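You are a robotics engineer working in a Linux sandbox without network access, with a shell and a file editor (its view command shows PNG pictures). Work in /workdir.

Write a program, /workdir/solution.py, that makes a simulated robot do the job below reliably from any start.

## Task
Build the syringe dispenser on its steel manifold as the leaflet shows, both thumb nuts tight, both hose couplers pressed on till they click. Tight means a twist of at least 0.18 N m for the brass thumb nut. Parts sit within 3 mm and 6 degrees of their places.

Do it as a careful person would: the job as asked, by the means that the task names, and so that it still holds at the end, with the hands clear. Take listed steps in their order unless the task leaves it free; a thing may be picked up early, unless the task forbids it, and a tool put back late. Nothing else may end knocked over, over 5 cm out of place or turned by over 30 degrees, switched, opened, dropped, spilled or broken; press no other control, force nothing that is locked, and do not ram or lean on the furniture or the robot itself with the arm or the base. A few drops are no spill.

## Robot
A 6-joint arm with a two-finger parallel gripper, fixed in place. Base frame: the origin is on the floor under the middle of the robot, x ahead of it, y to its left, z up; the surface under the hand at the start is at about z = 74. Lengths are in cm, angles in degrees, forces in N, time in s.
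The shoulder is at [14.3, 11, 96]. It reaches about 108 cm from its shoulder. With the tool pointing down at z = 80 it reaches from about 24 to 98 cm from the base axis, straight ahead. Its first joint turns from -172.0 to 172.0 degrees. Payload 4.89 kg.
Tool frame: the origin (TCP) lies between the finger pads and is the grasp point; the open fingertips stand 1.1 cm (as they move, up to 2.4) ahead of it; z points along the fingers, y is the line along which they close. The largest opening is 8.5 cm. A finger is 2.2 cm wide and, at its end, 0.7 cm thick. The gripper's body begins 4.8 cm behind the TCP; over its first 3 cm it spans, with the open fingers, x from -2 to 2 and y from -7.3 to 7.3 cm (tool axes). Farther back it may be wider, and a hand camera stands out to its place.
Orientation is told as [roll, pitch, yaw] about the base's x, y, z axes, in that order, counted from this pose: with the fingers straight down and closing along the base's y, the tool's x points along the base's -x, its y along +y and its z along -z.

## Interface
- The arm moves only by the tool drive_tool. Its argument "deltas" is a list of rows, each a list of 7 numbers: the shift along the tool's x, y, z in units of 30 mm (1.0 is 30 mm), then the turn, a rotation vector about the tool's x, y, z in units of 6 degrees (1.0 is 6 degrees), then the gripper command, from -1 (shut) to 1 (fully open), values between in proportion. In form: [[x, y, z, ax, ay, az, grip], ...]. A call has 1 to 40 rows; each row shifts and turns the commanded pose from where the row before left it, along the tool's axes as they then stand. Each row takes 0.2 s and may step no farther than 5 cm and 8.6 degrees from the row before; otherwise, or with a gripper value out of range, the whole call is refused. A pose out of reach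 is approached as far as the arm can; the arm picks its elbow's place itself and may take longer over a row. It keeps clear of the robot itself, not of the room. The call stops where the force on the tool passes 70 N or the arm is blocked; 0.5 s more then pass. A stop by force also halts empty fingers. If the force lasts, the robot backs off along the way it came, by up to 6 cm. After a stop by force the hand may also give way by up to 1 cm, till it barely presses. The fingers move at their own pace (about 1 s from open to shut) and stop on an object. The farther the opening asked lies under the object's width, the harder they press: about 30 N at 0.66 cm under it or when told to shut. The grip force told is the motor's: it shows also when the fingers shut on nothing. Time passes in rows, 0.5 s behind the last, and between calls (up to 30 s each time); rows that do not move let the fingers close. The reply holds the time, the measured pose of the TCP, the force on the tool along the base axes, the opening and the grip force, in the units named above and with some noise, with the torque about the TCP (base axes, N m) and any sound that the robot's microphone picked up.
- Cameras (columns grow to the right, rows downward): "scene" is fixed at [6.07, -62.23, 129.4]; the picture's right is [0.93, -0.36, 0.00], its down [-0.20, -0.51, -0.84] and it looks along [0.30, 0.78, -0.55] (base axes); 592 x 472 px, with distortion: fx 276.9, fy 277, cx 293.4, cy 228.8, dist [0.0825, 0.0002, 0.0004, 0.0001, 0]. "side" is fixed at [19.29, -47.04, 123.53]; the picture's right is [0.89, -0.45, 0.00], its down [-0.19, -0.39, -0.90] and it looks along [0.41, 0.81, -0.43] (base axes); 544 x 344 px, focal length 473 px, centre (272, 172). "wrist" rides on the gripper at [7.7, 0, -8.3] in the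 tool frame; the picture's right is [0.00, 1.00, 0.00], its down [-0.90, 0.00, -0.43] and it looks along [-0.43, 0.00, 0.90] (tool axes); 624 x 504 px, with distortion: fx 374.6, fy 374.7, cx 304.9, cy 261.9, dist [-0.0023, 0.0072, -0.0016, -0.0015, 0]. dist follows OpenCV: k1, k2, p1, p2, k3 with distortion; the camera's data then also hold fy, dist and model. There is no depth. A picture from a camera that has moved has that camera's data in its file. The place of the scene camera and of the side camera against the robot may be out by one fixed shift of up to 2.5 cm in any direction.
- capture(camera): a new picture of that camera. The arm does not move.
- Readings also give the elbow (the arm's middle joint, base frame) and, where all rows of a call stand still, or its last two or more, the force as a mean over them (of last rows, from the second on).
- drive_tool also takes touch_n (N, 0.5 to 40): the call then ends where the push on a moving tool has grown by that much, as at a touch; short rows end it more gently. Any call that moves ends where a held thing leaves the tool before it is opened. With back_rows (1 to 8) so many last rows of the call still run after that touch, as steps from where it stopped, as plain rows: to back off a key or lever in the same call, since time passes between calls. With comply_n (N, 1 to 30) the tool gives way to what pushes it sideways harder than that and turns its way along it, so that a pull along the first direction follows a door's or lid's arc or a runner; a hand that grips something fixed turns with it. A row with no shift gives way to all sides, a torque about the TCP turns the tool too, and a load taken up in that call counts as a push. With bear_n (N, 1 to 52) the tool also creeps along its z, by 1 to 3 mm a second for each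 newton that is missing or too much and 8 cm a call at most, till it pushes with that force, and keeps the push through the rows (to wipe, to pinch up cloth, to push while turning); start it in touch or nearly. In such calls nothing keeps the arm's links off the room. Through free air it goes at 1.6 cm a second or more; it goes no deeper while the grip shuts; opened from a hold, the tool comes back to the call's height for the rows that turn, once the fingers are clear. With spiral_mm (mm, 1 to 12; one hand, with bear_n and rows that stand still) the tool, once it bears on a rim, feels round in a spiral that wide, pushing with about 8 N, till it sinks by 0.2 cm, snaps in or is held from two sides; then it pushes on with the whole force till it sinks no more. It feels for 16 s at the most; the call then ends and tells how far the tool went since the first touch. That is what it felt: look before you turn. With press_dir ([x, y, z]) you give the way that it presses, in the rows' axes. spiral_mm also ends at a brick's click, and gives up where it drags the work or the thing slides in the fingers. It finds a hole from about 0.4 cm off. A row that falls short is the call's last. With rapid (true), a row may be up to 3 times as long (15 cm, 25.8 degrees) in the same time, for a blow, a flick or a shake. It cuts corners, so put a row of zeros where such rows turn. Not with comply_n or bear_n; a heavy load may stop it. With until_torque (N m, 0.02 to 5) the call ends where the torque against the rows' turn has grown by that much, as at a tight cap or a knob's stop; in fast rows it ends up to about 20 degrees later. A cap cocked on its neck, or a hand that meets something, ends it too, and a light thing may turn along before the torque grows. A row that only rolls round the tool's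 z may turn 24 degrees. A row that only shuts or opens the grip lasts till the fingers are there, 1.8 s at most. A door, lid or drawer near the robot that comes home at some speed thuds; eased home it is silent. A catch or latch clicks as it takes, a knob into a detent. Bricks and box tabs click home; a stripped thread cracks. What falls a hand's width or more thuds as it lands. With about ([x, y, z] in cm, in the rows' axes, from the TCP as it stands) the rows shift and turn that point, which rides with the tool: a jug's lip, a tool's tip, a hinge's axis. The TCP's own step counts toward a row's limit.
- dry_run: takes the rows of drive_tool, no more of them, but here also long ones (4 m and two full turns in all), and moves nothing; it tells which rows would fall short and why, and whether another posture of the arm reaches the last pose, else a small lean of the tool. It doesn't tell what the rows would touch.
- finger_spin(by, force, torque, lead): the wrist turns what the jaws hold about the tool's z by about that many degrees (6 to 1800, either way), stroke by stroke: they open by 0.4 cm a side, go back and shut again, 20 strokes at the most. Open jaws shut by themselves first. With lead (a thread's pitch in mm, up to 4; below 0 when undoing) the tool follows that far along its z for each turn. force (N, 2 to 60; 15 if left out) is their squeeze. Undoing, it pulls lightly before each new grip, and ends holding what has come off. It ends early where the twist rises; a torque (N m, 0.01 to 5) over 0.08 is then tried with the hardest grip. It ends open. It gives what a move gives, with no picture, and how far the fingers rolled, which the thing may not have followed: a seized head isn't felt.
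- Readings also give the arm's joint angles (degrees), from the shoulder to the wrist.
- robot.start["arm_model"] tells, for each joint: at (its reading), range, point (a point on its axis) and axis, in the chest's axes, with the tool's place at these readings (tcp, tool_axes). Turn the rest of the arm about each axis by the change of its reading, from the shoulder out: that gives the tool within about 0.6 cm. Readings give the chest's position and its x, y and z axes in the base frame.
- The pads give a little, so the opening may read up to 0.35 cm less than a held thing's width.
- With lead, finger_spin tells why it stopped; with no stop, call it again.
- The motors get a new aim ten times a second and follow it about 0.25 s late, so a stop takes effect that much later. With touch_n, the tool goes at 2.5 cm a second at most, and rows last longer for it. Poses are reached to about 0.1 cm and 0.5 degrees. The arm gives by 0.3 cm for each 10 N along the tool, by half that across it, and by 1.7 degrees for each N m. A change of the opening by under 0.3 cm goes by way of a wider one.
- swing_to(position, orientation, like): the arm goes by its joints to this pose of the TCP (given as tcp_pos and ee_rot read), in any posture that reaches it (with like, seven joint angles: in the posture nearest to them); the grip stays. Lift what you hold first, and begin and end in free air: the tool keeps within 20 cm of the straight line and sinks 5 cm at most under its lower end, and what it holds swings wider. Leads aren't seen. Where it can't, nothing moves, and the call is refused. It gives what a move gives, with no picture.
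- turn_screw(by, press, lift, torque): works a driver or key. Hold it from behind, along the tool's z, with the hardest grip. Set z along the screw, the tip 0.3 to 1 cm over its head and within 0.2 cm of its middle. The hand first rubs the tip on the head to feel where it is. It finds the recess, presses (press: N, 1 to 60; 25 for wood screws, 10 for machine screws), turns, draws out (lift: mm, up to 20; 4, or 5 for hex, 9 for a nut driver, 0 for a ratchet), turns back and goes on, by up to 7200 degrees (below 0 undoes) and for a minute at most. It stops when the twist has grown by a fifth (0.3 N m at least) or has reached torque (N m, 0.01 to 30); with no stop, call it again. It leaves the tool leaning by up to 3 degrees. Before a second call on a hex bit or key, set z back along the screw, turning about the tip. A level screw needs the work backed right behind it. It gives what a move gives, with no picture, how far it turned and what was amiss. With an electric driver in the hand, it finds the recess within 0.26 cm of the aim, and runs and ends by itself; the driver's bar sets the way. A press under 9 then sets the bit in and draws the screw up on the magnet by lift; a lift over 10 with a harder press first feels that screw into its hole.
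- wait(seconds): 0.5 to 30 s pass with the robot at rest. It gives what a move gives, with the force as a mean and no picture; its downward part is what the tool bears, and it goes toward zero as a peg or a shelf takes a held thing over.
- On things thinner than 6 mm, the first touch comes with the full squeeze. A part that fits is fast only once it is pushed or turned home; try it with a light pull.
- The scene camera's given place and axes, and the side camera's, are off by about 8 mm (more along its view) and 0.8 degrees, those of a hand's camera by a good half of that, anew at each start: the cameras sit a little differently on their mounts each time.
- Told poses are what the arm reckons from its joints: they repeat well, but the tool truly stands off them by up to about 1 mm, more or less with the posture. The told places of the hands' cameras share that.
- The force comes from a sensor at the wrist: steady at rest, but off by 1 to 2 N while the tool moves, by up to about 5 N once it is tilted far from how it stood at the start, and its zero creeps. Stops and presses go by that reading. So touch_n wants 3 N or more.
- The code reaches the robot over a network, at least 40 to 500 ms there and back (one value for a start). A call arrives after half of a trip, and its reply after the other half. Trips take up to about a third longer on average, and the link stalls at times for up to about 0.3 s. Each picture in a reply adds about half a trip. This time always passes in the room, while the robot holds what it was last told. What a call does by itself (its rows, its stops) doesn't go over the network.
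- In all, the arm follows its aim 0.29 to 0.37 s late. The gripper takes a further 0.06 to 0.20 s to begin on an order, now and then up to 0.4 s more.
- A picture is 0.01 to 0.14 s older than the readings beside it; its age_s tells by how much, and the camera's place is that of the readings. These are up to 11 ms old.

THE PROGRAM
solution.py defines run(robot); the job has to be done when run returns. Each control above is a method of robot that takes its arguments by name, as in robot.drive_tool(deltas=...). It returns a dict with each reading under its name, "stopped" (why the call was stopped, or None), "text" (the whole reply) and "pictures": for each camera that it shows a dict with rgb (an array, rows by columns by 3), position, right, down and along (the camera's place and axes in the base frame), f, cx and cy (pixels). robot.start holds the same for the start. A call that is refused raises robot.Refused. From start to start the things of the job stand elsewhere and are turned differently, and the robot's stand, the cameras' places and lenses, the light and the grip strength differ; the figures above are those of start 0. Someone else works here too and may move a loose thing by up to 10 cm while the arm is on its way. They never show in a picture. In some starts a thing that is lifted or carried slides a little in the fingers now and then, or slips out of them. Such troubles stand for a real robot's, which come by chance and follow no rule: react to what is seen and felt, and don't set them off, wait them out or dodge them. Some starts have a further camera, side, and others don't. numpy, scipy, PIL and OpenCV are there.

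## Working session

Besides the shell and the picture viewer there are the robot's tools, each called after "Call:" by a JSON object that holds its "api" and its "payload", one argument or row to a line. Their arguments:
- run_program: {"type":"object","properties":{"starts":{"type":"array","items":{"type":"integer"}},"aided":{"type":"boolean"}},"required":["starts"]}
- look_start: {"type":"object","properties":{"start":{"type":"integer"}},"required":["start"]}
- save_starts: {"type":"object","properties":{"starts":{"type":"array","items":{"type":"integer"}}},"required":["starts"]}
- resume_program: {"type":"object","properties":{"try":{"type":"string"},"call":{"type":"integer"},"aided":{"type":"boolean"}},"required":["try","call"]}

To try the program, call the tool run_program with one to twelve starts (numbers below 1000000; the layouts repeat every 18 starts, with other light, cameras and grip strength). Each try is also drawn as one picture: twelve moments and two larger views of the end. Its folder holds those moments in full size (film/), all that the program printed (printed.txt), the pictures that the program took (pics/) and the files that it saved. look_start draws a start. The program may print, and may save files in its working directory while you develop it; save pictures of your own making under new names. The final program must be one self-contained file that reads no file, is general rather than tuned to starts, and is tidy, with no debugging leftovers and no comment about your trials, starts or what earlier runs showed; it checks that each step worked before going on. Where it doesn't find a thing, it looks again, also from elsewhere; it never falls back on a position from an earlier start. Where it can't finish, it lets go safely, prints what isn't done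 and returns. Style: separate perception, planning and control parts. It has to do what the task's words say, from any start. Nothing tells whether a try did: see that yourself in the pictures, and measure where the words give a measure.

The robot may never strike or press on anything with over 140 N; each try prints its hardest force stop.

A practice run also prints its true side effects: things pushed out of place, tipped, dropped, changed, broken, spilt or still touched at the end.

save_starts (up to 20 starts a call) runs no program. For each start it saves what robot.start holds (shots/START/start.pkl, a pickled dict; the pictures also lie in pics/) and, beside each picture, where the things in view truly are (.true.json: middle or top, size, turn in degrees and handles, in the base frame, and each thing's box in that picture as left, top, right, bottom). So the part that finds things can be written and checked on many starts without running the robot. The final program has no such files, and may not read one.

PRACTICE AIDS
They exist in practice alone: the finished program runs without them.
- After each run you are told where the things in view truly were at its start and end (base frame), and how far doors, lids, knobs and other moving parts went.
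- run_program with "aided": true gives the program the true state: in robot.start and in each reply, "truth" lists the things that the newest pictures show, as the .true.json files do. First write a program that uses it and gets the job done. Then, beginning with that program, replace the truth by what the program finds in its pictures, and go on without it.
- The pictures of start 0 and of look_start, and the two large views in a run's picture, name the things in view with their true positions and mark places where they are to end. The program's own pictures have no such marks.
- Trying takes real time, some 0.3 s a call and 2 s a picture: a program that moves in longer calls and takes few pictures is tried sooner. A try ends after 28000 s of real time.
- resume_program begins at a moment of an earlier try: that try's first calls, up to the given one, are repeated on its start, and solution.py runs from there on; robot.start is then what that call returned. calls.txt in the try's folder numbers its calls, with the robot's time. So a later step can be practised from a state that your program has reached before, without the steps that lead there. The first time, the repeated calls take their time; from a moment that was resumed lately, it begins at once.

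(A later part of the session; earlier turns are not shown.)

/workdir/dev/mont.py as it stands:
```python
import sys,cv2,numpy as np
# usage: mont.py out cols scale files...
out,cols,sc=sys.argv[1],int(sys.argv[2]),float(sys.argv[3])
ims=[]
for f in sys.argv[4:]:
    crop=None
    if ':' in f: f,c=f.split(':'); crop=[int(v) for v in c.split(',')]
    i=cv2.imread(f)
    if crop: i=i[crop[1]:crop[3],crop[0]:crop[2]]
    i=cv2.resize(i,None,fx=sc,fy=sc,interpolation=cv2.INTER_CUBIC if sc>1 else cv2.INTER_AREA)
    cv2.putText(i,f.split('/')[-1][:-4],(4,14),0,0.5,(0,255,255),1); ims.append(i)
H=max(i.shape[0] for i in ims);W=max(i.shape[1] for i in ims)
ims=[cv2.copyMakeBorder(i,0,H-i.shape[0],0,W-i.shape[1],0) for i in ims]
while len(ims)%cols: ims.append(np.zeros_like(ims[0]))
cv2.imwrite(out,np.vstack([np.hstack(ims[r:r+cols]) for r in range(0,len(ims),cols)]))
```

```bash
cd /workdir/dev; cat lg.py; python3 lg.py 017_start1035 236 280 | cut -c1-260
```

```text
import sys,re
# lg.py run from to [pattern]: compact log
run,a,b=sys.argv[1],int(sys.argv[2]),int(sys.argv[3]); n=0
import glob
f=glob.glob(f'/workdir/runs/{run}/log.txt')[0]
for l in open(f):
    m=re.match(r'(\d+) ',l)
    if m: n=int(m.group(1))
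    if not a<=n<=b or l.endswith(' capture\n'): continue
    l=l.replace('; the commanded pose now lies on the row\'s line, as far along as the tool got','').replace('the force on the tool changed by as much as was asked','TOUCH').replace('stopped in row','row').replace('the tool went since the first touch','went')
    l=re.sub(r' t[\d.]+ p',' p',l); l=re.sub(r'mean force: \[[^\]]*\]( \| )?','',l); l=l.replace(', ',' ').replace("'",'').replace('touch_n: ','t').replace('  ',' ').replace('  ',' ')
    if '-m' not in sys.argv: l=re.sub(r' M\[[^\]]*\]','',l)
    pat=[x for x in sys.argv[4:] if x!='-m']
    if pat and not re.search(pat[0],l): continue
    print((f'{n}' if not m else '')+l.rstrip()[:260])
236 4r [-0. -0. 0.5] g0.0 {t4.0} p[75.4 10.85 79.15] e[0.4 0.1 26.6] F[0.2 0.5 0.0] g1.88/20.5 row 4: TOUCH
237 1r [0. 0. 0.] g2.6 p[75.4 10.85 79.15] e[0.4 0.1 26.6] F[0.1 0.6 -0.1] g2.6/0.1
238 8r [ 0.02 0.08 -11.66] g2.6 p[75.45 10.83 90.88] e[0.4 0.1 26.6] F[0.0 0.3 -0.4] g2.6/0.0
239 1r [0. 0. 0.] g5.5 p[75.43 10.85 90.87] e[0.4 0.1 26.6] F[0.1 0.3 -0.6] g5.53/0.1
240 # confirm seal ring 0.81 1.58 [ 0.04 -0.01 -0.12]
240 # TRUE seat seal ring [0.01 0.01 0.1 ] tilt 0
240 # PICK seal ring [91. 53.01 73.9 ] [0. 0. 1.]
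241 18r [-27.36 32.47 11.84] g8.5 p[90.62 52.93 85.34] e[0.1 -30.0 20.0] F[0.3 1.4 0.4] g8.53/0.0
242 # part at [91.17 53.09 74.4 ] strangers False
243 1r [-0.17 -0.04 0.05] g3.3 p[90.82 52.92 85.36] e[0.1 -30.1 20.0] F[0.2 1.3 0.4] g3.27/0.0
243 # GRASP lean 30 gap 3.3 room 0.91
244 16r [3.96 0.03 6.83] g3.3 {t5} p[90.8 52.91 77.43] e[-0.2 -29.6 20.1] F[0.6 1.3 0.5] g3.27/0.0
245 2r [0.37 0.04 0.67] g3.3 {t5} p[90.81 52.9 76.62] e[0.1 -30.1 20.0] F[0.2 1.4 0.5] g3.27/0.2
246 1r [0. 0. 0.] g0.0 p[90.82 52.89 76.65] e[0.0 -30.1 20.0] F[0.4 1.1 1.2] g1.88/20.8
247 # TRUE in hand [0.77 0.01 1.92] err [-0.02 0.01 -0.22] tilt 1 tool 30
247 # in hand was [ 1.04 -0. 2.57] -30.1
247 # slid 0.2 [-0.35 0.03 0.2 ] swung 0.24 -30.2
247 # in hand now [0.69 0.03 2.78] -30.1 merit 0.24
248 1r [0. 0. 0.] g3.3 p[90.82 52.88 76.65] e[0.0 -30.1 20.0] F[0.4 1.3 0.7] g3.27/0.1
248 # PRINT Trying again: the fingers did not close on the seal ring.
249 10r [ -7.14 0. -12.31] g3.3 p[90.75 52.93 90.85] e[0.0 -30.1 20.0] F[0.4 1.4 -0.1] g3.27/0.0
250 15r [ 11.13 -14.52 -16.1 ] g8.5 p[71.65 41.74 101.01] e[0.3 0.1 -70.0] F[0.3 0.0 0.0] g8.53/0.1
252 26r [-0.05 -0.07 0.01] g8.5 p[71.69 41.76 100.94] e[0.4 0.3 130.3] F[0.1 0.4 -0.7] g8.53/0.0
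254 20r [45.51 -6.82 -6.7 ] g8.5 p[58.54 -14.44 107.7] e[0.5 0.1 -0.2] F[0.0 0.5 -0.2] g8.53/0.1
256 10r [ 0.04 26.98 -0.07] g8.5 p[58.42 12.7 107.8] e[-0.3 -0.1 0.4] F[0.4 0.0 -0.3] g8.53/0.1
258 9r [-0.2 24.93 -0.17] g8.5 p[58.59 37.53 107.9] e[-0.3 -0.1 -0.2] F[-0.1 -0.1 -0.4] g8.53/0.1
260 8r [ 0.98 22.19 -0.07] g8.5 p[57.58 59.68 107.93] e[0.2 0.1 -0.2] F[0.0 0.0 -0.5] g8.53/0.1
262 5r [-8.35 -9.22 0. ] g8.5 p[66.05 50.5 107.97] e[0.3 0.1 0.3] F[-0.3 0.1 -0.6] g8.53/0.1
264 7r [ -9.17 -15.55 0.01] g8.5 p[75.24 34.99 107.92] e[0.0 -0.1 0.3] F[0.0 0.1 -0.6] g8.53/0.0
266 9r [ -1.21 -25.39 0.02] g8.5 p[76.44 9.65 107.96] e[0.0 -0.1 -0.1] F[0.3 0.0 -0.6] g8.53/0.1
268 9r [ -0.11 -25.05 0.06] g8.5 p[76.5 -15.37 108.04] e[-0.1 -0.1 -0.1] F[0.3 0.3 -0.3] g8.53/0.0
269 # survey {plate: 1 bar: 1 sleeve: 2 barrel: 4 nut: 2 coupler: 0 ring: 1 plunger: 4} [leaflet manifold peg board rest plunger rack] [(barrel array([75.22 51.98 74.66]))]
269 # PICK seal ring [91.09 53.01 73.9 ] [0. 0. 1.]
270 27r [-15.36 66.64 28.31] g8.5 p[90.58 52.91 85.2] e[-0.2 -29.8 10.0] F[0.4 1.2 0.5] g8.53/0.0
272 1r [-0.25 0.03 -0.06] g3.3 p[90.75 52.97 85.34] e[0.0 -30.1 10.3] F[0.9 1.0 0.4] g3.27/0.0
272 # GRASP lean 30 gap 3.3 room 1.05
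273 16r [3.94 0. 6.82] g3.3 {t5} p[90.73 53.03 77.44] e[0.0 -30.1 9.8] F[0.8 1.5 0.8] g3.27/0.0
274 2r [ 0.37 -0.06 0.68] g3.3 {t5} p[90.79 52.93 76.62] e[0.0 -30.1 9.8] F[0.8 1.5 0.8] g3.27/0.0
275 1r [0. 0. 0.] g0.0 p[90.8 52.92 76.64] e[0.5 -29.8 9.6] F[0.7 1.1 0.6] g1.88/21.1
276 # TRUE in hand [0.8 0.01 2.01] err [-0. 0.01 -0.11] tilt 0 tool 30
276 # in hand was [ 1.05 -0. 2.56] -29.8
276 # slid 0.18 [-0.24 0.02 0.14] swung 0.2 -11.7
276 # in hand now [0.8 0.02 2.7 ] -29.8 merit 0.2
277 1r [0. 0. 0.] g3.3 p[90.8 52.92 76.64] e[0.5 -29.8 9.6] F[0.6 1.1 0.5] g3.33/0.0
277 # PRINT Trying again: the fingers did not close on the seal ring.
278 10r [ -7.09 0.11 -12.37] g3.3 p[90.74 52.99 90.93] e[0.5 -29.8 9.6] F[0.6 1.0 0.3] g3.33/0.0
279 14r [ 9.82 -16.03 -15.74] g8.5 p[71.76 41.77 101.09] e[0.1 -0.4 -69.8] F[0.3 0.6 -0.4] g8.53/0.1
```

```bash
cd /workdir/dev; for a in "1026 118 128" "1027 178 188" "1039 158 168"; do set -- $a; echo == $1; python3 lg.py 017_start$1 $2 $3 | cut -c1-240; done; cat crop.py
```

```text
== 1026
118 1r [0. 0. 0.] g2.3 p[66.55 23.16 79.41] e[0.4 0.1 -1.4] F[-0.5 0.4 -0.6] g2.27/0.1
119 8r [ 0.02 0.08 -11.35] g2.3 p[66.52 23.13 90.72] e[0.4 0.1 -1.4] F[-0.3 0.1 -1.1] g2.27/0.0
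120 1r [0. 0. 0.] g5.5 p[66.52 23.13 90.77] e[0.4 0.1 -1.4] F[-0.3 0.6 -0.8] g5.49/0.1
121 # confirm red coupler 0.82 1.73 [ 0.04 -0. -0.1 ]
121 # PICK seal ring [56.43 29.12 73.84] [0. 0. 1.]
122 7r [10.18 5.83 5.64] g8.5 p[56.42 29.16 85.2] e[-0.1 0.2 0.1] F[0.2 0.8 -0.2] g8.47/0.2
123 # part at [56.42 29.16 74.34] strangers False
124 1r [0. 0. 0.03] g3.3 p[56.44 29.12 85.18] e[0.5 -0.1 0.1] F[-0.6 0.3 -0.5] g3.29/0.0
124 # GRASP lean 0 gap 3.3 room 2.15
125 16r [0.03 0.01 7.87] g3.3 {t5} p[56.49 29.11 77.3] e[-0.3 -0.2 -0.4] F[-0.2 0.6 0.2] g3.29/0.0
125 # TRUE new seal ring [64.2 29.7 74.5] tilt 0
126 2r [0.08 0.06 0.79] g3.3 {t5} p[56.4 29.16 76.55] e[0.0 0.3 0.1] F[0.0 0.4 0.3] g3.29/0.0
127 1r [0. 0. 0.] g0.0 p[56.39 29.16 76.55] e[0.0 0.3 0.1] F[0.1 0.6 0.1] g0.0/30.2
128 1r [0. 0. 0.] g3.3 p[56.4 29.16 76.55] e[0.0 0.3 0.1] F[-0.2 0.4 0.1] g3.29/0.1
128 # PRINT Trying again: the fingers did not close on the seal ring.
== 1027
178 1r [0. 0. 0.] g2.6 p[57.12 -39.34 79.09] e[-0.3 -0.2 -129.2] F[-0.5 0.4 0.4] g2.6/0.0
179 8r [ -0.04 -0.06 -11.7 ] g2.6 p[57.1 -39.32 90.73] e[-0.3 -0.2 -129.2] F[-0.5 -0.2 -0.5] g2.6/0.0
180 1r [0. 0. 0.] g5.5 p[57.11 -39.33 90.72] e[-0.3 -0.2 -129.2] F[-0.4 -0.6 -0.5] g5.48/0.1
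181 # confirm seal ring 0.88 1.84 [-0. 0.07 0.01]
181 # TRUE seat seal ring [-0.09 0.1 0.11] tilt 0
181 # PICK seal ring [ 48.8 -22.26 73.89] [0. 0. 1.]
182 10r [ 7.88 -17.27 5.53] g8.5 p[48.8 -22.29 85.19] e[0.0 0.3 -130.2] F[-0.4 -0.4 0.9] g8.48/0.0
183 # part at [ 48.8 -22.29 74.39] strangers False
184 1r [ 0. 0. -0.04] g3.3 p[48.79 -22.3 85.22] e[0.3 -0.3 -129.7] F[-0.9 -0.4 -0.3] g3.32/0.2
184 # GRASP lean 0 gap 3.3 room 0.93
185 16r [ 0.04 -0.02 7.85] g3.3 {t5} p[48.74 -22.32 77.41] e[0.0 0.2 -130.2] F[0.0 -0.3 0.1] g3.32/0.1
186 2r [0.06 0.03 0.84] g3.3 {t5} p[48.88 -22.24 76.6] e[0.0 0.2 -130.2] F[-0.6 -0.4 -0.2] g3.32/0.2
187 1r [0. 0. 0.] g0.0 p[48.89 -22.24 76.6] e[-0.4 0.0 -129.7] F[-0.8 -0.8 0.3] g0.0/16.6
188 1r [0. 0. 0.] g3.3 p[48.89 -22.24 76.6] e[-0.4 0.0 -129.7] F[-0.9 -0.9 0.2] g3.28/0.0
188 # PRINT Trying again: the fingers did not close on the seal ring.
== 1039
158 1r [0. 0. 0.] g2.3 p[69.45 29.94 79.42] e[-0.1 0.1 -77.9] F[-0.1 -0.1 0.3] g2.3/0.1
159 8r [ 0.02 -0.02 -11.4 ] g2.3 p[69.43 29.89 90.89] e[-0.1 0.1 -77.9] F[1.1 -0.3 -0.1] g2.3/0.0
160 1r [0. 0. 0.] g5.5 p[69.43 29.89 90.88] e[-0.1 0.1 -77.9] F[0.6 -0.6 -0.4] g5.54/0.1
161 # confirm red coupler 0.88 1.67 [ 0.02 0.02 -0.03]
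161 # PICK seal ring [56.79 41.45 73.91] [0. 0. 1.]
162 9r [ 13.8 -10.15 5.66] g8.5 p[56.84 41.44 85.23] e[0.1 -0.2 -79.8] F[-0.1 0.3 0.1] g8.5/0.0
163 # part at [56.75 41.36 74.41] strangers False
164 1r [-0.07 -0.1 -0.01] g3.3 p[56.78 41.34 85.25] e[-0.1 0.1 -80.1] F[0.8 -0.2 -0.5] g3.28/0.0
164 # GRASP lean 0 gap 3.3 room 3.0
165 16r [ 0.01 -0.02 7.86] g3.3 {t5} p[56.78 41.35 77.39] e[-0.2 0.1 -80.1] F[-0.4 0.4 0.5] g3.28/0.0
165 # TRUE new seal ring [60.0 33.7 74.5] tilt 0
166 2r [ 0.01 -0.03 0.8 ] g3.3 {t5} p[56.78 41.36 76.59] e[0.3 -0.3 -80.1] F[-0.2 0.5 0.6] g3.28/0.0
167 1r [0. 0. 0.] g0.0 p[56.77 41.36 76.6] e[0.3 -0.3 -80.1] F[0.2 0.4 0.5] g0.0/16.7
168 1r [0. 0. 0.] g3.3 p[56.77 41.36 76.6] e[0.3 -0.3 -80.1] F[0.2 0.3 0.5] g3.28/0.1
168 # PRINT Trying again: the fingers did not close on the seal ring.
"""crop.py out run:call:x,y,z ...  : crops of the two views after that call that best show a point"""
from lib import *
from lib import _pics
tiles=[]
for a in sys.argv[2:]:
    run,n,p=a.split(':'); n=int(n); p=np.array(eval(p),float); run=run if '_' in run else '016_start'+run
    caps=[m for m in _pics(run) if m>n][:13]; V=[]
    for m in caps:
        sc,v,h=replay(run,m); q=v.project(p)
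        if v.inside(q,60) and not v.hidden(p[None],v.riders)[0]: V.append((np.linalg.norm(v.eye.p-p),m,v,sc))
    V.sort(key=lambda x:x[0])
    for d,m,v,sc in V[:2]:
        q=v.project(p); r=int(v.K[0,0]*12/d); im=cv2.getRectSubPix(v.rgb[...,::-1].copy(),(2*r,2*r),tuple(map(float,q))); k=450/(2*r); im=cv2.resize(im,(450,450),interpolation=cv2.INTER_CUBIC)
        T=sc.things()
        for t in sc.loose:
            for u in (Outline(v,t,T).pixels-q)*k+225: cv2.circle(im,(int(u[0]),int(u[1])),1,(0,255,0),-1)
        cv2.putText(im,f'{run[-4:]} {m}',(3,15),0,.5,(0,0,255),1); tiles.append(im)
sheet(sys.argv[1],tiles,4)
```

```bash
cd /workdir/dev; python3 mont.py /tmp/a.png 2 1.0 ../runs/017_start1035/v247.jpg:350,300,900,900 ../runs/017_start1035/v276.jpg:350,300,900,900; cat src/20_perception.py
```

```text
# ======================================================================================
# Perception
# ======================================================================================

def ramp(value, start, end):
    """0 at start, 1 at end, and level beyond them."""
    return np.clip((value - start) / (end - start), 0, 1)


def sample(image, pixels, how=cv2.INTER_LINEAR):
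    """The values of an image at an array of (column, row) places; zero outside it."""
    flat = pixels.reshape(-1, 2).astype(np.float32)
    padded = np.resize(flat, (-(-len(flat) // 256), 256, 2)) if len(flat) else np.zeros((1, 1, 2), np.float32)
    values = cv2.remap(image, padded, None, how).reshape(padded[..., 0].size, -1)[:len(flat)]
    return values.reshape(pixels.shape[:-1] + image.shape[2:]).astype(np.float32)


def band(value, low, high, soft):
    return ramp(value, low - soft, low + soft) * ramp(value, high + soft, high - soft)


def tint_of(rgb):
    """Red and blue against green, which light and shade leave unchanged."""
    logs = np.log(rgb + np.float32(4))
    return logs[..., ::2] - logs[..., 1:2]


def table_tint(views):
    """The tint of the table: the yellowest one that fills a good share of the pictures."""
    tints = np.vstack([tint_of(view.rgb[::3, ::3])[view.rgb[::3, ::3].mean(2) > 70] for view in views])
    counts = np.histogram2d(*tints.T, bins=160, range=[(-0.8, 0.8)] * 2)[0]
    share = cv2.boxFilter(counts / len(tints), -1, (5, 5), normalize=False)
    peaks = np.argwhere((share == cv2.dilate(share, np.ones((7, 7)))) & (share >= min(0.1, share.max())))
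    peak = peaks[np.argmax(peaks[:, 0] - peaks[:, 1])] / 100 - 0.795
    return np.median(tints[(abs(tints - peak) < 0.04).all(1)], axis=0)


def colour_maps(rgb, tint):
    """For each colour name, how well each pixel fits it (0 to 255), judged against the table."""
    u, v = cv2.split(tint_of(rgb) - tint.astype(np.float32))
    depth, hue = np.hypot(u, v), np.degrees(np.arctan2(v, u))
    level = np.log(rgb.mean(2, np.float32) + 4)
    level -= np.median(level[depth < 0.04]) if (depth < 0.04).mean() > 0.02 else 5.0
    cool = 5.0 * v - 2.1 * u
    neutral = band(cool, 0.5, 2.0, 0.12) * ramp(abs(0.92 * u + 0.38 * v), 0.12, 0.07)
    maps = {"bare": ramp(depth, 0.1, 0.06) * ramp(level, -1.0, -0.7),
            "black": ramp(level, -0.65, -0.95) * ramp(depth, 0.45, 0.3),
            "steel": neutral * ramp(level, -0.9, -0.7),
            "grey": neutral * ramp(cool, 0.75, 1.0) * band(level, -1.1, 0.0, 0.12),
            "white": neutral * ramp(level - 0.8 * (cool - 0.8), -0.35, -0.1),
            "paper": band(cool, 0.35, 1.5, 0.1) * ramp(level, -0.15, 0.05),
            "blue": ramp(cool, 2.2, 3.4),
            "red": ramp(depth, 0.3, 0.6) * band(hue, -18, 25, 6),
            "orange": ramp(depth, 0.6, 0.8) * band(hue, -55, -22, 5),
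            "amber": band(depth, 0.13, 0.8, 0.05) * band(hue, -63, -5, 5) * ramp(level, 0.1, -0.1),
            "brass": ramp(depth, 0.15, 0.3) * band(hue, -115, -66, 4)}
    maps["amber"] *= 1 - cv2.dilate(np.maximum(maps["orange"], maps["red"]), np.ones((5, 5)))
    return {name: (255 * fit).astype(np.uint8) for name, fit in maps.items()}


class Camera:
    """The wrist camera: its pose in the tool frame, as told and as measured, and its colour cast."""

    def __init__(self, picture, tool):
        self.told = tool.inverse() @ self.told_pose(picture)
        self.pose = self.told
        self.table_tint = None

    @staticmethod
    def told_pose(picture):
        axes = np.array([picture["right"], picture["down"], picture["along"]]).T
        return Pose(picture["position"], Rotation.from_matrix(axes).as_matrix())

    @property
    def pivot(self):
        return self.pose.p


class View:
    """One picture, freed of distortion, with the tool's pose and what rode with the tool."""
    FINE = 16      # steps of a stored tone to one of the picture

    def __init__(self, picture, camera, gap, held=None):
        self.camera = camera
        self.tool = camera.told_pose(picture) @ camera.told.inverse()
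        self.gap, self.hand = gap, hand(gap)
        self.riders = [self.hand] + ([held] if held else [])
        self.K = np.array([[picture["f"], 0, picture["cx"]], [0, picture.get("fy", picture["f"]), picture["cy"]], [0, 0, 1]])
        self.size = picture["rgb"].shape[1::-1]
        maps = cv2.initUndistortRectifyMap(self.K, np.array(picture.get("dist", np.zeros(5))), None, self.K, self.size, cv2.CV_32FC1)
        rgb = cv2.remap(picture["rgb"].astype(np.float32), *maps, cv2.INTER_CUBIC, borderMode=cv2.BORDER_REPLICATE)
        rgb = cv2.GaussianBlur(rgb.clip(0, 255), (0, 0), 0.6)
        red, green, blue = cv2.split(rgb)
        tones = np.dstack([(red + green + blue) / 3, 1.2 * (red - green), 1.2 * (blue - (red + green) / 2)])
        dx, dy = (cv2.Sobel(tones, -1, *order, scale=0.125) for order in ((1, 0), (0, 1)))
        slopes = cv2.GaussianBlur(np.dstack([(dx * dx).sum(2), (dx * dy).sum(2), (dy * dy).sum(2)]), (0, 0), 0.8)
        self.rgb = rgb.round().astype(np.uint8)
        self.tones, self.slopes = (image.clip(-3e4, 3e4).round().astype(np.int16) for image in (self.FINE * tones, slopes))

    def colours(self):
        return colour_maps(self.rgb, self.camera.table_tint)

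    @property
    def eye(self):
        return self.tool @ self.camera.pose

    def project(self, points):
        local = self.eye.local(points) @ self.K.T
        return local[..., :2] / local[..., 2:].clip(0.5)

    def inside(self, pixels, margin=5):
        return ((pixels > margin) & (pixels < np.array(self.size) - margin - 1)).all(-1)

    def hidden(self, points, things):
        """Which of these points lie behind one of the things."""
        eye = self.eye.p
        rays = unit(points - eye)
        hidden = np.zeros(len(points), bool)
        for thing in things:
            pose = thing.placed(self.tool)
            if np.linalg.norm(np.cross(rays, pose.apply(thing.kind.middle) - eye), axis=1).min() < thing.kind.radius:
                for solid in thing.kind.solids:
                    hidden |= solid.hides(pose.local(points), pose.local(eye))
        return hidden

    def covered(self, things, margin):
        """The pixels that these things cover."""
        mask = np.zeros(self.size[::-1], np.uint8)
        for thing in things:
            for solid in thing.kind.solids:
                corners = self.project(thing.placed(self.tool).apply(solid.hull()))
                cv2.fillConvexPoly(mask, cv2.convexHull(corners.clip(-2e4, 2e4).round().astype(np.int32)), 1)
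        return cv2.dilate(mask, np.ones((2 * margin + 1,) * 2)) > 0


class Outline:
    """The edges of a thing that a view should show, and where it does show edges."""

    def __init__(self, view, thing, others):
        self.view, self.thing = view, thing
        pose = thing.placed(view.tool)
        edges = thing.kind.edges(pose.local(view.eye.p))
        points = pose.apply(edges[:, :3])
        pixels = view.project(points)
        along = view.project(points + 0.01 * edges[:, 3:] @ pose.R.T) - pixels
        blockers = dict.fromkeys([thing, *view.riders, *others])
        seen = view.inside(pixels) & ~view.hidden(points, blockers)
        seen &= np.linalg.norm(along, axis=1) * np.linalg.norm(points - view.eye.p, axis=1) > 0.002 * view.K[0, 0]
        self.points, self.pixels, self.along = edges[seen, :3], pixels[seen], unit(along[seen])
        self.normals = self.along[:, ::-1] * (-1, 1)

    def match(self, reach):
        """Looks across each edge, up to reach pixels, for the nearest clear step in tone."""
        steps = np.arange(-reach - 1.5, reach + 1.51, 0.5)
        across = self.pixels[:, None] + steps[:, None] * self.normals[:, None]
        profile = sum(sample(self.view.tones, across + k * self.along[:, None], cv2.INTER_CUBIC) for k in (-1, 0, 1))
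        profile /= 3 * View.FINE
        slope = np.linalg.norm(profile[:, 2:] - profile[:, :-2], axis=2)
        before, here, after, steps = slope[:, :-2], slope[:, 1:-1], slope[:, 2:], steps[2:-2]
        appeal = ((here >= before) & (here > after)) * np.sqrt(here) * np.exp(-0.5 * (steps / reach) ** 2)
        best = np.arange(len(appeal)), appeal.argmax(1)
        bend = np.minimum(before[best] - 2 * here[best] + after[best], -1e-6)
        self.offsets = steps[best[1]] + np.clip(0.25 * (before[best] - after[best]) / bend, -0.5, 0.5)
        self.weights = ramp(here[best], 2.0, 12.0) * (appeal[best] > 0)
        return self

    def misfit(self):
        pixels = self.view.project(self.thing.placed(self.view.tool).apply(self.points))
        return ((pixels - self.pixels) * self.normals).sum(1) - self.offsets


def adjust(sightings, leeway, others=(), reaches=(4, 2.5, 1.5, 1.5)):
    """Moves things (or the camera) until their edges lie on those of the pictures.

    sightings: pairs of a view and a thing in it
    leeway:    for each body that may move, how far its six pose values are likely to be off,
               or a list of the twists (of likely size) that it may make
    Returns the share of the edges that were found where they should be.
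    """
    starts = [(body, body.pose, body.pivot) for body in leeway]
    modes = block_diag(*(np.diag(ways) if np.ndim(ways) == 1 else ways for ways in leeway.values()))
    modes = modes[modes.any(axis=1)]

    def put(values):
        for (body, pose, pivot), twist in zip(starts, (values @ modes).reshape(-1, 6)):
            body.pose = pose.twisted(twist, pivot)

    def misfit(values):
        put(values)
        return np.concatenate([outline.misfit() for outline in outlines])

    values = np.zeros(len(modes))
    for reach in reaches:
        outlines = [Outline(view, thing, others).match(reach) for view, thing in sightings]
        weights = np.concatenate([outline.weights for outline in outlines])
        errors = misfit(values)
        slopes = np.array([misfit(values + 1e-3 * step) - errors for step in np.eye(len(modes))]).T / 1e-3
        step = np.zeros(len(modes))
        for scale in (reach, reach / 2, reach / 3, reach / 3):
            weighted = slopes.T * weights / (1 + ((errors + slopes @ step) / scale) ** 2)
            step = -np.linalg.solve(weighted @ slopes + np.eye(len(modes)), weighted @ errors + values)
        values = values + step
        errors = misfit(values)
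    return (ramp(weights, 0, 0.3) * (abs(errors) < 1.0)).sum() / max(len(errors), 20)


def rate(thing, views, twists, others=()):
    """How well the views bear out the thing's edges and its colours, for each twist of its pose."""
    turns, pivot = turn(twists[:, 3:]), thing.pivot

    def pixels(view, points):
        moved = np.einsum("nij,mj->nmi", turns, thing.pose.apply(points) - pivot) + pivot + twists[:, None, :3]
        return view.project(view.tool.apply(moved) if thing.riding else moved)

    edges, count = np.zeros(len(twists)), 0
    for view in views:
        outline = Outline(view, thing, others)
        nx, ny = outline.normals[::2].T
        slope = (sample(view.slopes, pixels(view, outline.points[::2])) * np.c_[nx * nx, 2 * nx * ny, ny * ny]).sum(2)
        edges += np.sqrt(slope.clip(0) / (slope.clip(0) + 100)).sum(1)
        count += len(nx)
    colours = np.zeros(len(twists))
    for colour, weight, points in thing.kind.probes:
        total, seen = 0, 0.01
        for view in views:
            placed = thing.placed(view.tool).apply(points)
            blockers = [other for other in (*view.riders, *others) if other is not thing]
            free = view.inside(view.project(placed)) & ~view.hidden(placed, blockers)
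            if weight < 0:
                free &= ~view.hidden(2 * placed - view.eye.p, [thing])
            total += sample(view.colours[colour], pixels(view, points[free])).sum(1) / 255
            seen += free.sum()
        colours += weight * total / seen
    return edges / max(count, 10), colours


def settle(thing, views, span, others=()):
    """Moves a thing to the best of a lattice of poses, within span of its six pose values."""
    nearest = min(np.linalg.norm(thing.placed(view.tool).apply(thing.kind.middle) - view.eye.p) for view in views)
    step = 2.5 * nearest / views[0].K[0, 0] * np.repeat([1.0, 57.3 / thing.kind.radius], 3)
    span = np.array(span, float)
    while span.any():
        counts = np.ceil(span / step)
        coarse = np.prod(2 * counts + 1) > 3000
        if coarse:
            counts = np.minimum(counts, (3000 ** (1 / np.count_nonzero(span)) - 1) // 2)
        twists = lattice(*(np.linspace(-s, s, int(2 * n + 1)) for s, n in zip(span, counts)))
        merit = sum(rate(thing, views, twists, others)) - 0.02 * np.linalg.norm(twists / (span + 1e-9), axis=1)
        thing.pose = thing.pose.twisted(twists[merit.argmax()], thing.pivot)
        span = coarse * np.minimum(1.5 * span / np.maximum(counts, 1), 0.6 * span)


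def locate(thing, views, span, others=()):
    """Fits a thing to the views, searching within span; returns the share of its edges found."""
    settle(thing, views, span, others)
    return adjust([(view, thing) for view in views], {thing: np.array(span) / 2}, others)


def calibrate_on_fingers(camera, views):
    """A first measure of where the camera sits, from where it sees the finger pads."""
    pads = views[0].hand
    settle(pads, views, (2.0, 1.5, 2.6, 0, 0, 0))
    camera.pose, pads.pose = camera.pose.shifted(-pads.pose.p), Pose()
    return adjust([(view, view.hand) for view in views], {camera: (0.3, 0.3, 0.3, 0.3, 0.3, 0.3)}, reaches=(5, 3, 2, 1.5))


def calibrate_on_manifold(camera, views, manifold):
    """The camera's pose on the hand, from the pads and from the manifold seen from several sides."""
    settle(manifold, views, (0.8, 0.8, 0, 0, 0, 3))
    sightings = [(view, thing) for view in views for thing in (manifold, view.hand)]
    leeway = {camera: (0.3, 0.3, 0.3, 1, 1, 1), manifold: (0.5, 0.5, 0.05, 0, 0, 2)}
    return adjust(sightings, leeway, reaches=(8, 6, 4, 3, 2, 1.5, 1.5))
```

View /tmp/a.png

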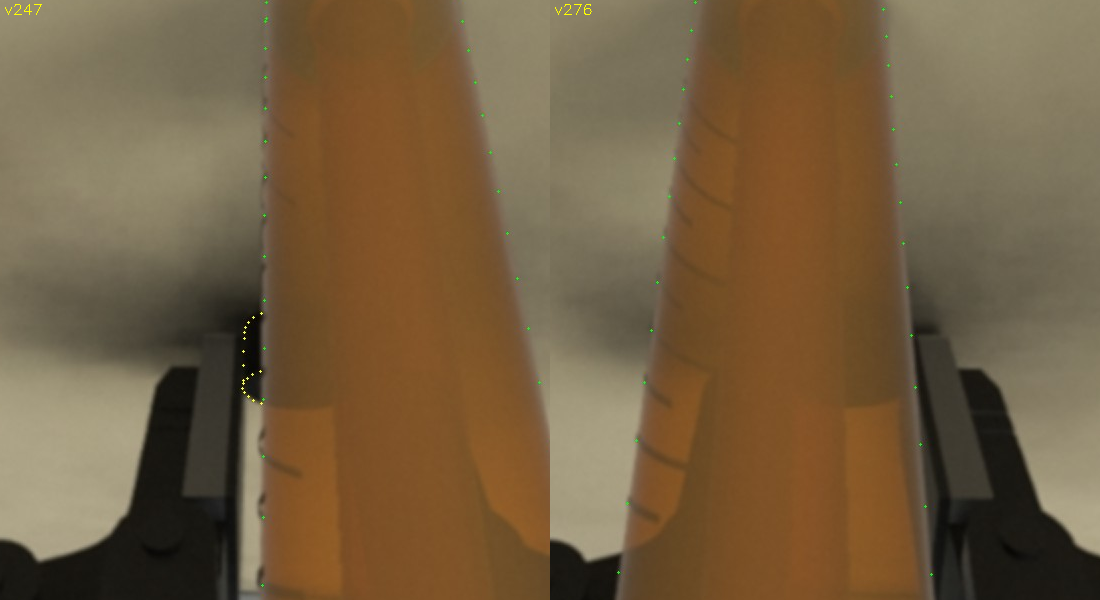

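```bash
cd /workdir/dev; python3 lg.py 017_start1030 742 776 | cut -c1-230; python3 lg.py 017_start1030 776 893 'TRUE seat|TRUE in|PRINT|MOUNT|in hand now|confirm' | cut -c1-200
```

```text
743 20r [ 0.02 -0.02 0.03] g8.5 p[79.7 16.2 85.84] e[-0.2 0.0 121.3] F[0.3 -0.4 0.2] g8.5/0.0
744 # refind locate_resting [(1.71 [0.2 1.0 0.1]) (1.71 [0.2 1.0 0.1]) (1.71 [0.2 1.0 0.1])]
744 # part at [79.75 16.15 74.59] strangers False
744 # examined [79.75 16.15 74.59] [0.2 0.98 0.1 ]
744 # PICK plunger [79.09 12.89 74.26] [0.2 0.98 0.1 ]
745 18r [-5.98 -1.09 -1.95] g3.0 p[80.37 19.07 85.17] e[-0.1 47.0 78.9] F[0.7 1.8 0.5] g2.96/0.0
745 # GRASP lean 47 gap 3.0 room 1.38
746 17r [-5.85 0.05 5.58] g3.0 {t5} p[80.33 18.89 77.17] e[-0.1 47.0 78.4] F[1.2 1.5 0.4] g2.96/0.1
747 2r [-0.71 0.04 0.53] g3.0 {t5} p[80.27 18.93 76.41] e[-0.1 47.0 78.5] F[0.9 1.6 1.5] g2.96/0.1 row 2: TOUCH
748 1r [0. 0. 0.] g0.0 p[80.26 18.95 76.45] e[0.0 47.0 78.5] F[0.3 2.0 2.0] g1.56/39.9
749 # TRUE in hand [ 0.7 -0.02 3.32] err [ 0.12 -0.02 -0.03] tilt 84 tool 47
749 # in hand was [ 2.61 -0. 6. ] -37.4
749 # slid 0.64 [ 0.02 -0.04 0.02] swung 0.68 -0.5
749 # in hand now [ 2.61 -0.04 6. ] -37.4 merit 0.68
750 6r [ 2.34 0. -2.18] g0.0 {t15} p[80.3 18.93 79.55] e[0.0 47.0 78.5] F[1.1 1.4 -0.5] g1.56/40.9
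750 # MOUNT plunger (5.4 1.0 5.9)
750 # placing room -0.03
751 14r [ 19.86 6.63 -10.74] g0.0 p[72.09 0.92 94.8] e[0.2 -37.4 88.4] F[-0.8 -1.1 -1.6] g1.56/40.9
752 # TRUE in hand [0.79 0.02 3.3 ] err [ 0.21 0.05 -0.04] tilt 1 tool 37
752 # in hand was [ 2.61 -0.04 6. ] -37.4
752 # slid 0.68 [ 0.03 -0. 0.04] swung 0.64 1.5
752 # in hand now [ 2.61 -0.04 6. ] -37.4 merit 0.68
752 # manifold 0.91 [69.3 7.25 73.85] -69.66
752 # guide [ 0.01 -0.06 0. ]
753 2r [1.77 0.05 2.29] g0.0 {t8} p[72.11 0.95 91.85] e[0.3 -37.3 88.4] F[-0.6 -1.2 -0.6] g1.56/40.7
754 # TRUE in hand [ 0.69 -0.07 3.31] err [ 0.11 -0.03 -0.04] tilt 1 tool 37
754 # in hand was [ 2.61 -0.04 6. ] -37.4
754 # slid 0.66 [0.03 0. 0.04] swung 0.71 -0.4
754 # in hand now [ 2.61 -0.04 6. ] -37.4 merit 0.71
754 # manifold 0.88 [69.28 7.27 73.85] -69.58
754 # guide [ 0.01 -0.08 0. ]
755 2r [0.36 0.07 0.41] g0.0 {t5} p[72.01 0.89 91.35] e[-0.1 -37.7 88.7] F[-0.7 -1.1 -0.4] g1.56/40.4
756 2r [ 0.32 -0.03 0.44] g0.0 {t5} p[72.02 0.91 90.76] e[0.2 -37.2 88.4] F[-1.0 -1.0 -0.8] g1.56/41.1
757 1r [ 0.18 -0.02 0.24] g0.0 {t5} p[72.03 0.9 90.43] e[0.2 -37.2 88.4] F[-0.6 -1.1 -1.0] g1.56/40.7
758 6r [ 0.53 -0. 0.69] g0.0 {t4.0} p[72.02 0.9 89.54] e[0.2 -37.2 88.4] F[-0.6 -0.8 -0.5] g1.56/40.5
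759 7r [ 1.59 -0.01 2.1 ] g0.0 {t6.0} p[72.07 0.89 86.93] e[0.2 -37.2 88.4] F[-0.7 -1.4 -0.4] g1.56/40.9
760 9r [ 0.8 -0. 1.05] g0.0 {t4.0} p[72.09 0.88 86.41] e[0.2 -37.2 88.5] F[-0.4 -1.1 0.0] g1.56/41.1 row 7: TOUCH
761 5r [0. 0. 0.] g0.0 {bear_n: 12 spiral_mm: 2} p[72.05 1.04 86.42] e[-0.6 -37.2 91.5] F[1.4 -4.6 8.5] g1.56/40.3 went: [-0.05 0.16 0.0]
761 # PRINT Trying again: the plunger stopped 0.3 cm short of its seat.
762 6r [-4.99 -0.07 -6.58] g0.0 p[71.97 1.16 94.35] e[-0.4 -37.3 91.4] F[-1.0 -1.0 -1.7] g1.56/40.5
762 # TRUE in hand [0.78 0.06 3.24] err [ 0.2 0.1 -0.11] tilt 2 tool 37
762 # MOUNT plunger (5.4 1.0 5.9)
762 # placing room -0.03
763 1r [-0.08 -0.05 -0.38] g0.0 p[71.96 1.03 94.69] e[0.5 -37.2 88.2] F[-0.9 -0.9 -1.7] g1.56/41.3
764 # TRUE in hand [ 0.78 -0.03 3.29] err [ 0.2 0.01 -0.05] tilt 2 tool 37
764 # in hand was [ 2.61 -0.04 6. ] -37.4
764 # slid 0.68 [0.04 0.01 0.05] swung 0.74 1.9
764 # in hand now [ 2.61 -0.03 6. ] -37.4 merit 0.74
764 # manifold 0.92 [69.31 7.25 73.85] -69.64
764 # guide [ 0.01 -0.09 0. ]
765 2r [ 1.8 -0.13 2.13] g0.0 {t8} p[72.11 0.82 91.88] e[0.1 -37.6 88.5] F[-0.9 -1.2 -0.8] g1.56/41.0
766 # TRUE in hand [0.79 0.04 3.28] err [ 0.21 0.07 -0.06] tilt 1 tool 38
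766 # in hand was [ 2.61 -0.03 6. ] -37.4
766 # slid 0.69 [0.04 0.01 0.05] swung 0.77 1.6
766 # in hand now [ 2.61 -0.02 6. ] -37.4 merit 0.77
766 # manifold 0.73 [69.29 7.28 73.85] -69.52
766 # guide [ 0.01 -0.1 0. ]
767 2r [0.28 0.04 0.51] g0.0 {t5} p[72.09 0.97 91.34] e[-0.4 -37.3 88.9] F[-0.8 -1.3 -1.2] g1.56/40.1
768 2r [0.37 0.02 0.39] g0.0 {t5} p[72.1 0.84 90.8] e[0.4 -37.1 88.3] F[-1.1 -1.3 -0.4] g1.56/40.7
769 1r [0.16 0.03 0.31] g0.0 {t5} p[72.04 0.88 90.45] e[0.1 -37.6 88.6] F[-0.5 -1.1 -0.9] g1.56/40.8
770 7r [ 0.55 -0. 0.71] g0.0 {t4.0} p[72.07 0.92 89.53] e[0.1 -37.5 88.5] F[-0.6 -1.3 -0.9] g1.56/40.9
771 7r [ 1.6 -0. 2.09] g0.0 {t6.0} p[72.05 0.96 86.9] e[0.1 -37.6 88.6] F[-0.9 -0.4 -0.8] g1.56/40.4
772 9r [ 0.79 -0. 1.03] g0.0 {t4.0} p[72.03 0.9 86.41] e[-0.1 -37.8 88.6] F[-0.6 -0.6 0.2] g1.56/40.6 row 7: TOUCH
773 5r [0. 0. 0.] g0.0 {bear_n: 12 spiral_mm: 2} p[72.01 0.94 86.42] e[-0.7 -37.9 91.1] F[0.6 -1.0 0.2] g1.56/41.4 went: [-0.03 0.02 0.01] | row 5: it sank and bears again or is held from two sides; the commanded pose is now the m
773 # PRINT Trying again: the plunger stopped 0.3 cm short of its seat.
774 6r [-5.06 -0.08 -6.5 ] g0.0 p[71.98 0.96 94.64] e[-0.7 -37.9 91.2] F[-0.8 -0.8 -1.6] g1.56/41.1
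775 29r [ 2.09 0.31 -6.86] g0.0 p[71.97 0.92 100.98] e[0.2 0.0 -99.4] F[-0.2 -0.5 -0.8] g1.56/40.4
776 # TRUE in hand [ 0.79 -0.01 3.28] err [ 0.21 0.01 -0.06] tilt 39 tool 0
776 # TRUE in hand [ 0.79 -0.01 3.28] err [ 0.21 0.01 -0.06] tilt 39 tool 0
778 # TRUE in hand [ 0.76 -0. 3.3 ] err [ 0.17 0.01 -0.05] tilt 38 tool 0
780 # TRUE in hand [ 0.76 -0.04 3.28] err [ 0.18 -0.02 -0.07] tilt 38 tool 0
782 # TRUE in hand [ 0.78 -0.02 3.28] err [ 0.2 0. -0.07] tilt 38 tool 0
784 # TRUE in hand [ 0.69 -0.04 3.28] err [ 0.11 -0.02 -0.06] tilt 39 tool 0
786 # TRUE in hand [ 0.77 -0.02 3.28] err [ 0.19 -0.01 -0.07] tilt 38 tool 0
788 # TRUE in hand [0.68 0.02 3.29] err [ 0.1 0.03 -0.05] tilt 39 tool 0
790 # TRUE in hand [0.69 0.04 3.26] err [ 0.11 0.05 -0.08] tilt 39 tool 0
792 # TRUE in hand [0.71 0.04 3.32] err [ 0.13 0.05 -0.03] tilt 38 tool 0
794 # TRUE in hand [ 0.71 -0.02 3.32] err [ 0.13 -0. -0.02] tilt 39 tool 0
794 # MOUNT plunger (5.4 1.0 5.9)
796 # TRUE in hand [ 0.74 -0.05 3.37] err [ 0.16 -0.03 0.03] tilt 1 tool 37
796 # in hand now [ 2.61 -0. 6. ] -37.4 merit 0.63
798 # TRUE in hand [ 0.72 -0.05 3.3 ] err [ 0.13 -0.05 -0.04] tilt 1 tool 37
798 # in hand now [2.61 0. 6. ] -37.4 merit 0.61
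805 # PRINT Trying again: the plunger stopped 0.3 cm short of its seat.
806 # MOUNT plunger (5.4 1.0 5.9)
808 # TRUE in hand [ 0.79 -0.01 3.25] err [ 0.21 -0.01 -0.1 ] tilt 1 tool 38
808 # in hand now [2.61 0.01 6. ] -37.4 merit 0.58
810 # TRUE in hand [0.79 0.05 3.33] err [ 0.21 0.04 -0.01] tilt 1 tool 37
810 # in hand now [2.61 0.02 6. ] -37.4 merit 0.64
820 # PRINT Trying again: the plunger stopped 0.3 cm short of its seat.
823 # TRUE in hand [0.69 0.02 3.36] err [0.11 0. 0.02] tilt 36 tool 0
825 # TRUE in hand [0.69 0.04 3.34] err [ 0.11 0.02 -0. ] tilt 36 tool 0
827 # TRUE in hand [0.67 0.01 3.36] err [ 0.09 -0. 0.02] tilt 36 tool 0
829 # TRUE in hand [0.69 0.03 3.37] err [0.11 0.01 0.03] tilt 36 tool 0
831 # TRUE in hand [ 0.7 -0.02 3.37] err [ 0.12 -0.04 0.03] tilt 36 tool 0
833 # TRUE in hand [ 0.7 -0.02 3.37] err [ 0.12 -0.04 0.03] tilt 36 tool 0
835 # TRUE in hand [ 0.66 -0.05 3.37] err [ 0.08 -0.06 0.03] tilt 36 tool 0
837 # TRUE in hand [0.65 0.01 3.4 ] err [ 0.07 -0.01 0.06] tilt 36 tool 0
839 # TRUE in hand [ 0.63 -0.03 3.35] err [ 0.05 -0.05 0. ] tilt 36 tool 0
841 # TRUE in hand [ 0.7 -0.05 3.36] err [ 0.12 -0.06 0.01] tilt 36 tool 0
841 # MOUNT plunger (5.4 1.0 5.9)
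843 # TRUE in hand [ 0.69 -0.07 3.35] err [ 0.11 -0.08 0. ] tilt 2 tool 37
843 # in hand now [2.61 0. 6. ] -37.4 merit 0.61
845 # TRUE in hand [ 0.65 -0.03 3.34] err [ 0.07 -0.03 -0.01] tilt 2 tool 37
845 # in hand now [2.61 0. 6. ] -37.4 merit 0.66
852 # PRINT Trying again: the plunger stopped 0.3 cm short of its seat.
853 # MOUNT plunger (5.4 1.0 5.9)
855 # TRUE in hand [ 0.7 -0.02 3.34] err [ 0.12 -0.03 -0. ] tilt 2 tool 37
855 # in hand now [2.61 0. 6. ] -37.4 merit 0.66
857 # TRUE in hand [ 0.68 -0.03 3.4 ] err [ 0.1 -0.03 0.05] tilt 2 tool 38
857 # in hand now [2.61 0. 6. ] -37.4 merit 0.64
870 # confirm plunger 0.68 1.06 [-0.01 0.01 0.06]
870 # TRUE seat plunger [-0.02 0.01 0.11] tilt 0
877 # TRUE in hand [ 0.04 -0.02 1.58] err [ 0.01 -0.02 -0.15] tilt 0 tool 0
877 # in hand now [0.04 0. 2.23] -0.4 merit 0.76
878 # MOUNT drive bar (0 1.0 11.3)
880 # TRUE in hand [-0.01 0.02 1.62] err [-0.05 0.01 -0.11] tilt 0 tool 0
880 # in hand now [ 0.04 -0. 2.06] -0.4 merit 0.86
889 # confirm drive bar 0.88 1.91 [-0.05 -0.04 0.08]
889 # TRUE seat drive bar [-0.01 -0.06 0.15] tilt 0
893 # PRINT The dispenser is built.
```

```bash
cd /workdir/dev; python3 lg.py 017_start1027 685 810 '#' | cut -c1-250 | grep -v "TRUE in hand" | head -70
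```

```text
687 # in hand was [-0.06 -0. 6.61] 0.4
687 # slid 0.47 [-0.01 0.03 -0. ] swung 0.62 -30.3
687 # in hand now [-0.06 0.03 6.61] 0.4 merit 0.62
688 # placing room 0.29
688 # DRILL plunger at [ 58.71 -41.58 12.86] manifold frame [-6.89 -1.09 12.97]
689 # TRUE new plunger [56.9 -41.1 77.3] tilt 84
690 # PRINT Trying again: DRILL plunger.
711 # unseen plunger 0.41 0.77
711 # survey {plate: 0 bar: 1 sleeve: 0 barrel: 0 nut: 0 coupler: 0 ring: 0 plunger: 3} [leaflet manifold peg board rest plunger rack] []
711 # PICK plunger [ 65.17 -61.2 74.39] [0. 0. 1.]
714 # GRASP lean 0 gap 3.0 room 0.91
718 # in hand was [-0.05 0. 6.7 ] 0.1
718 # slid 0.61 [-0.04 0.01 -0. ] swung 0.68 -29.7
718 # in hand now [-0.05 0.01 6.7 ] 0.1 merit 0.68
719 # MOUNT plunger (-5.4 1.0 5.9)
719 # placing room 0.39
721 # in hand was [-0.05 0.01 6.7 ] 0.1
721 # slid 0.77 [ 0. 0.01 -0.05] swung 0.84 -0.7
721 # in hand now [-0.05 0.01 6.7 ] 0.1 merit 0.84
721 # manifold 0.84 [ 59.98 -34.56 73.89] 70.54
721 # guide [-0.06 -0.03 0. ]
723 # in hand was [-0.05 0.01 6.7 ] 0.1
723 # slid 0.81 [-0. 0. -0.05] swung 0.85 -0.8
723 # in hand now [-0.05 0.01 6.7 ] 0.1 merit 0.85
723 # manifold 0.85 [ 59.97 -34.57 73.89] 70.47
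723 # guide [-0.03 -0.02 0. ]
733 # confirm plunger 0.89 1.54 [-0.01 0.03 -0.05]
733 # TRUE seat plunger [-0.02 -0.07 0.06] tilt 0
733 # PICK plunger [ 65.63 -56.62 74.39] [0. 0. 1.]
735 # part at [ 65.65 -56.5 77.74] strangers False
736 # GRASP lean 0 gap 3.0 room 1.47
740 # in hand was [0.03 0. 6.65] -0.1
740 # slid 0.58 [-0.08 0.01 0. ] swung 0.6 -30.4
740 # in hand now [0.03 0.01 6.65] -0.1 merit 0.6
741 # MOUNT plunger (-1.8 1.0 5.9)
741 # placing room 0.34
743 # in hand was [0.03 0.01 6.65] -0.1
743 # slid 0.71 [ 0. 0. -0.1] swung 0.85 -0.9
743 # in hand now [0.03 0.01 6.65] -0.1 merit 0.85
743 # manifold 0.8 [ 59.94 -34.59 73.89] 70.64
743 # guide [-0.03 -0.01 0. ]
745 # in hand was [0.03 0.01 6.65] -0.1
745 # slid 0.81 [-0. 0. -0.1] swung 0.85 -0.8
745 # in hand now [0.03 0.01 6.65] -0.1 merit 0.85
745 # manifold 0.72 [ 59.96 -34.58 73.89] 70.67
745 # guide [-0.03 -0.02 0. ]
755 # confirm plunger 0.87 1.53 [-0.02 0. -0.04]
755 # TRUE seat plunger [-0.02 -0.05 0.06] tilt 0
755 # PICK plunger [ 64.71 -65.8 74.39] [0. 0. 1.]
757 # part at [ 64.77 -65.63 77.74] strangers False
758 # GRASP lean 0 gap 3.0 room 1.47
762 # in hand was [0.04 0. 6.65] -0.1
762 # slid 0.59 [-0.06 0.01 0. ] swung 0.56 -30.0
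762 # in hand now [0.04 0.01 6.65] -0.1 merit 0.59
763 # MOUNT plunger (1.8 1.0 5.9)
763 # placing room 0.34
765 # in hand was [0.04 0.01 6.65] -0.1
765 # slid 0.75 [-0. -0.01 -0.09] swung 0.85 -0.9
765 # in hand now [0.04 0. 6.65] -0.1 merit 0.85
765 # manifold 0.78 [ 59.95 -34.6 73.89] 70.72
765 # guide [-0.04 -0.03 0. ]
767 # in hand was [0.04 0. 6.65] -0.1
767 # slid 0.77 [-0. -0. -0.08] swung 0.87 -1.0
767 # in hand now [0.04 0. 6.65] -0.1 merit 0.87
767 # manifold 0.68 [ 59.92 -34.62 73.89] 70.66
767 # guide [-0.02 -0.05 0. ]
777 # confirm plunger 0.84 1.56 [-0.04 0.01 -0.06]
777 # TRUE seat plunger [ 0.02 -0.01 0.06] tilt 0
777 # PRINT Trying again: no plunger was found.
798 # unseen plunger 0.39 0.81
```

```bash
cd /workdir/dev; python3 crop.py /tmp/a.png 017_start1027:752:56.9,-41,77.3 017_start1040:165:58.8,12.5,74.9 017_start1035:984:78.6,6.9,74.5 017_start1035:1025:78.6,6.9,74.5; python3 lg.py 017_start1040 163 222 '#' | cut -c1-250;  python3 lg.py 017_start1035 982 1032 '#' | cut -c1-250
```

```text
163 # placing room 0.27
163 # DRILL seal ring at [59.95 10.98 8.83] manifold frame [ 0.85 -2.81 8.9 ]
164 # TRUE new seal ring [58.8 12.5 74.9] tilt 90
165 # PRINT Trying again: DRILL ring.
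186 # survey {plate: 1 bar: 1 sleeve: 2 barrel: 4 nut: 2 coupler: 0 ring: 1 plunger: 4} [leaflet manifold peg board rest plunger rack] [(barrel array([68.2 29.62 74.83])) (barrel array([70.8 45.48 74.74]))]
186 # PICK seal ring [59.06 12.25 73.93] [0. 0. 1.]
186 # EXAMINE
192 # refind locate_resting [(1.17 [0.0 0.0 1.0]) (0.47 [0.0 0.0 1.0]) (0.46 [0.9 0.4 -0.1])]
192 # refind locate_leaning [(1.09 [0.1 -0.2 1.0]) (0.95 [0.9 -0.3 0.4]) (0.79 [0.9 -0.2 0.4])]
192 # PRINT Trying again: the seal ring is not where it was.
213 # unseen seal ring 0.46 0.47
213 # survey {plate: 1 bar: 1 sleeve: 2 barrel: 4 nut: 2 coupler: 0 ring: 1 plunger: 4} [leaflet manifold peg board rest plunger rack] [(barrel array([68.21 29.65 74.79])) (barrel array([71.37 45.89 74.78]))]
213 # PICK seal ring [100.76 -46.58 73.93] [0. 0. 1.]
213 # EXAMINE
219 # refind locate_resting [(0.79 [-0.0 1.0 -0.2]) (0.79 [0.0 -1.0 0.2]) (0.77 [-0.0 -1.0 0.3])]
219 # refind locate_leaning [(0.67 [0.7 -0.4 0.6]) (0.63 [-0.0 1.0 -0.3]) (0.62 [-0.7 0.6 0.3])]
219 # PRINT Trying again: the seal ring is not where it was.
982 # placing room 0.89
982 # DRILL drive bar at [73.33 5.57 15.15] manifold frame [ 6. 4.84 15.25]
983 # TRUE new drive bar [78.6 6.9 74.5] tilt 0
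984 # PRINT Trying again: DRILL bar.
1005 # survey {plate: 0 bar: 1 sleeve: 0 barrel: 1 nut: 0 coupler: 0 ring: 1 plunger: 1} [leaflet manifold peg board rest plunger rack] [(barrel array([75.18 51.94 74.71])) (plunger array([79.73 -0.51 74.54]))]
1005 # PICK plunger [81.76 -3.14 74.14] [-0.61 0.79 0.12]
1005 # EXAMINE
1011 # refind locate_resting [(1.64 [-0.6 0.8 0.1]) (1.64 [-0.6 0.8 0.1]) (1.64 [-0.6 0.8 0.1])]
1011 # refind locate_leaning [(1.57 [-0.6 0.8 0.1]) (1.56 [-0.6 0.8 0.1]) (1.54 [-0.6 0.8 0.1])]
1011 # examined [79.78 -0.51 74.76] [-0.61 0.79 0.13]
1011 # PICK plunger [81.81 -3.13 74.34] [-0.61 0.79 0.13]
1012 # GRASP lean 1 gap 2.98 room 0.5
1016 # TRUE in hand [1.7 0.03 2.04] err [0.01 0.03 0.06] tilt 84 tool 1
1016 # in hand was [ 5.01 -0. 2.39] -82.8
1016 # slid 0.42 [ 0.1 -0. -0. ] swung 0.56 3.6
1016 # in hand now [ 5.01 -0. 2.39] -82.8 merit 0.56
1017 # PUT DOWN
1019 # TRUE in hand [ 1.7 -0.01 2.06] err [ 0. -0.01 0.08] tilt 91 tool 7
1019 # in hand was [ 5.01 -0. 2.39] -82.8
1019 # slid 0.58 [-0.02 0.01 0.14] swung 0.53 1.6
1019 # in hand now [5.01 0.01 2.39] -82.8 merit 0.58
1023 # PICK drive bar [78.51 6.91 73.9 ] [0. 0. 1.]
1023 # EXAMINE
1029 # refind locate_resting [(2.15 [0.0 0.0 1.0]) (2.15 [0.0 0.0 1.0]) (0.79 [0.4 -0.9 0.0])]
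1029 # part at [78.55 6.94 74.4 ] strangers False
1029 # examined [78.55 6.94 74.4 ] [0. 0. 1.]
1029 # PICK drive bar [78.55 6.94 73.9 ] [0. 0. 1.]
1031 # GRASP lean 0 gap 3.6 room -0.81
1031 # PRINT Trying again: there is no room to take the drive bar.
```

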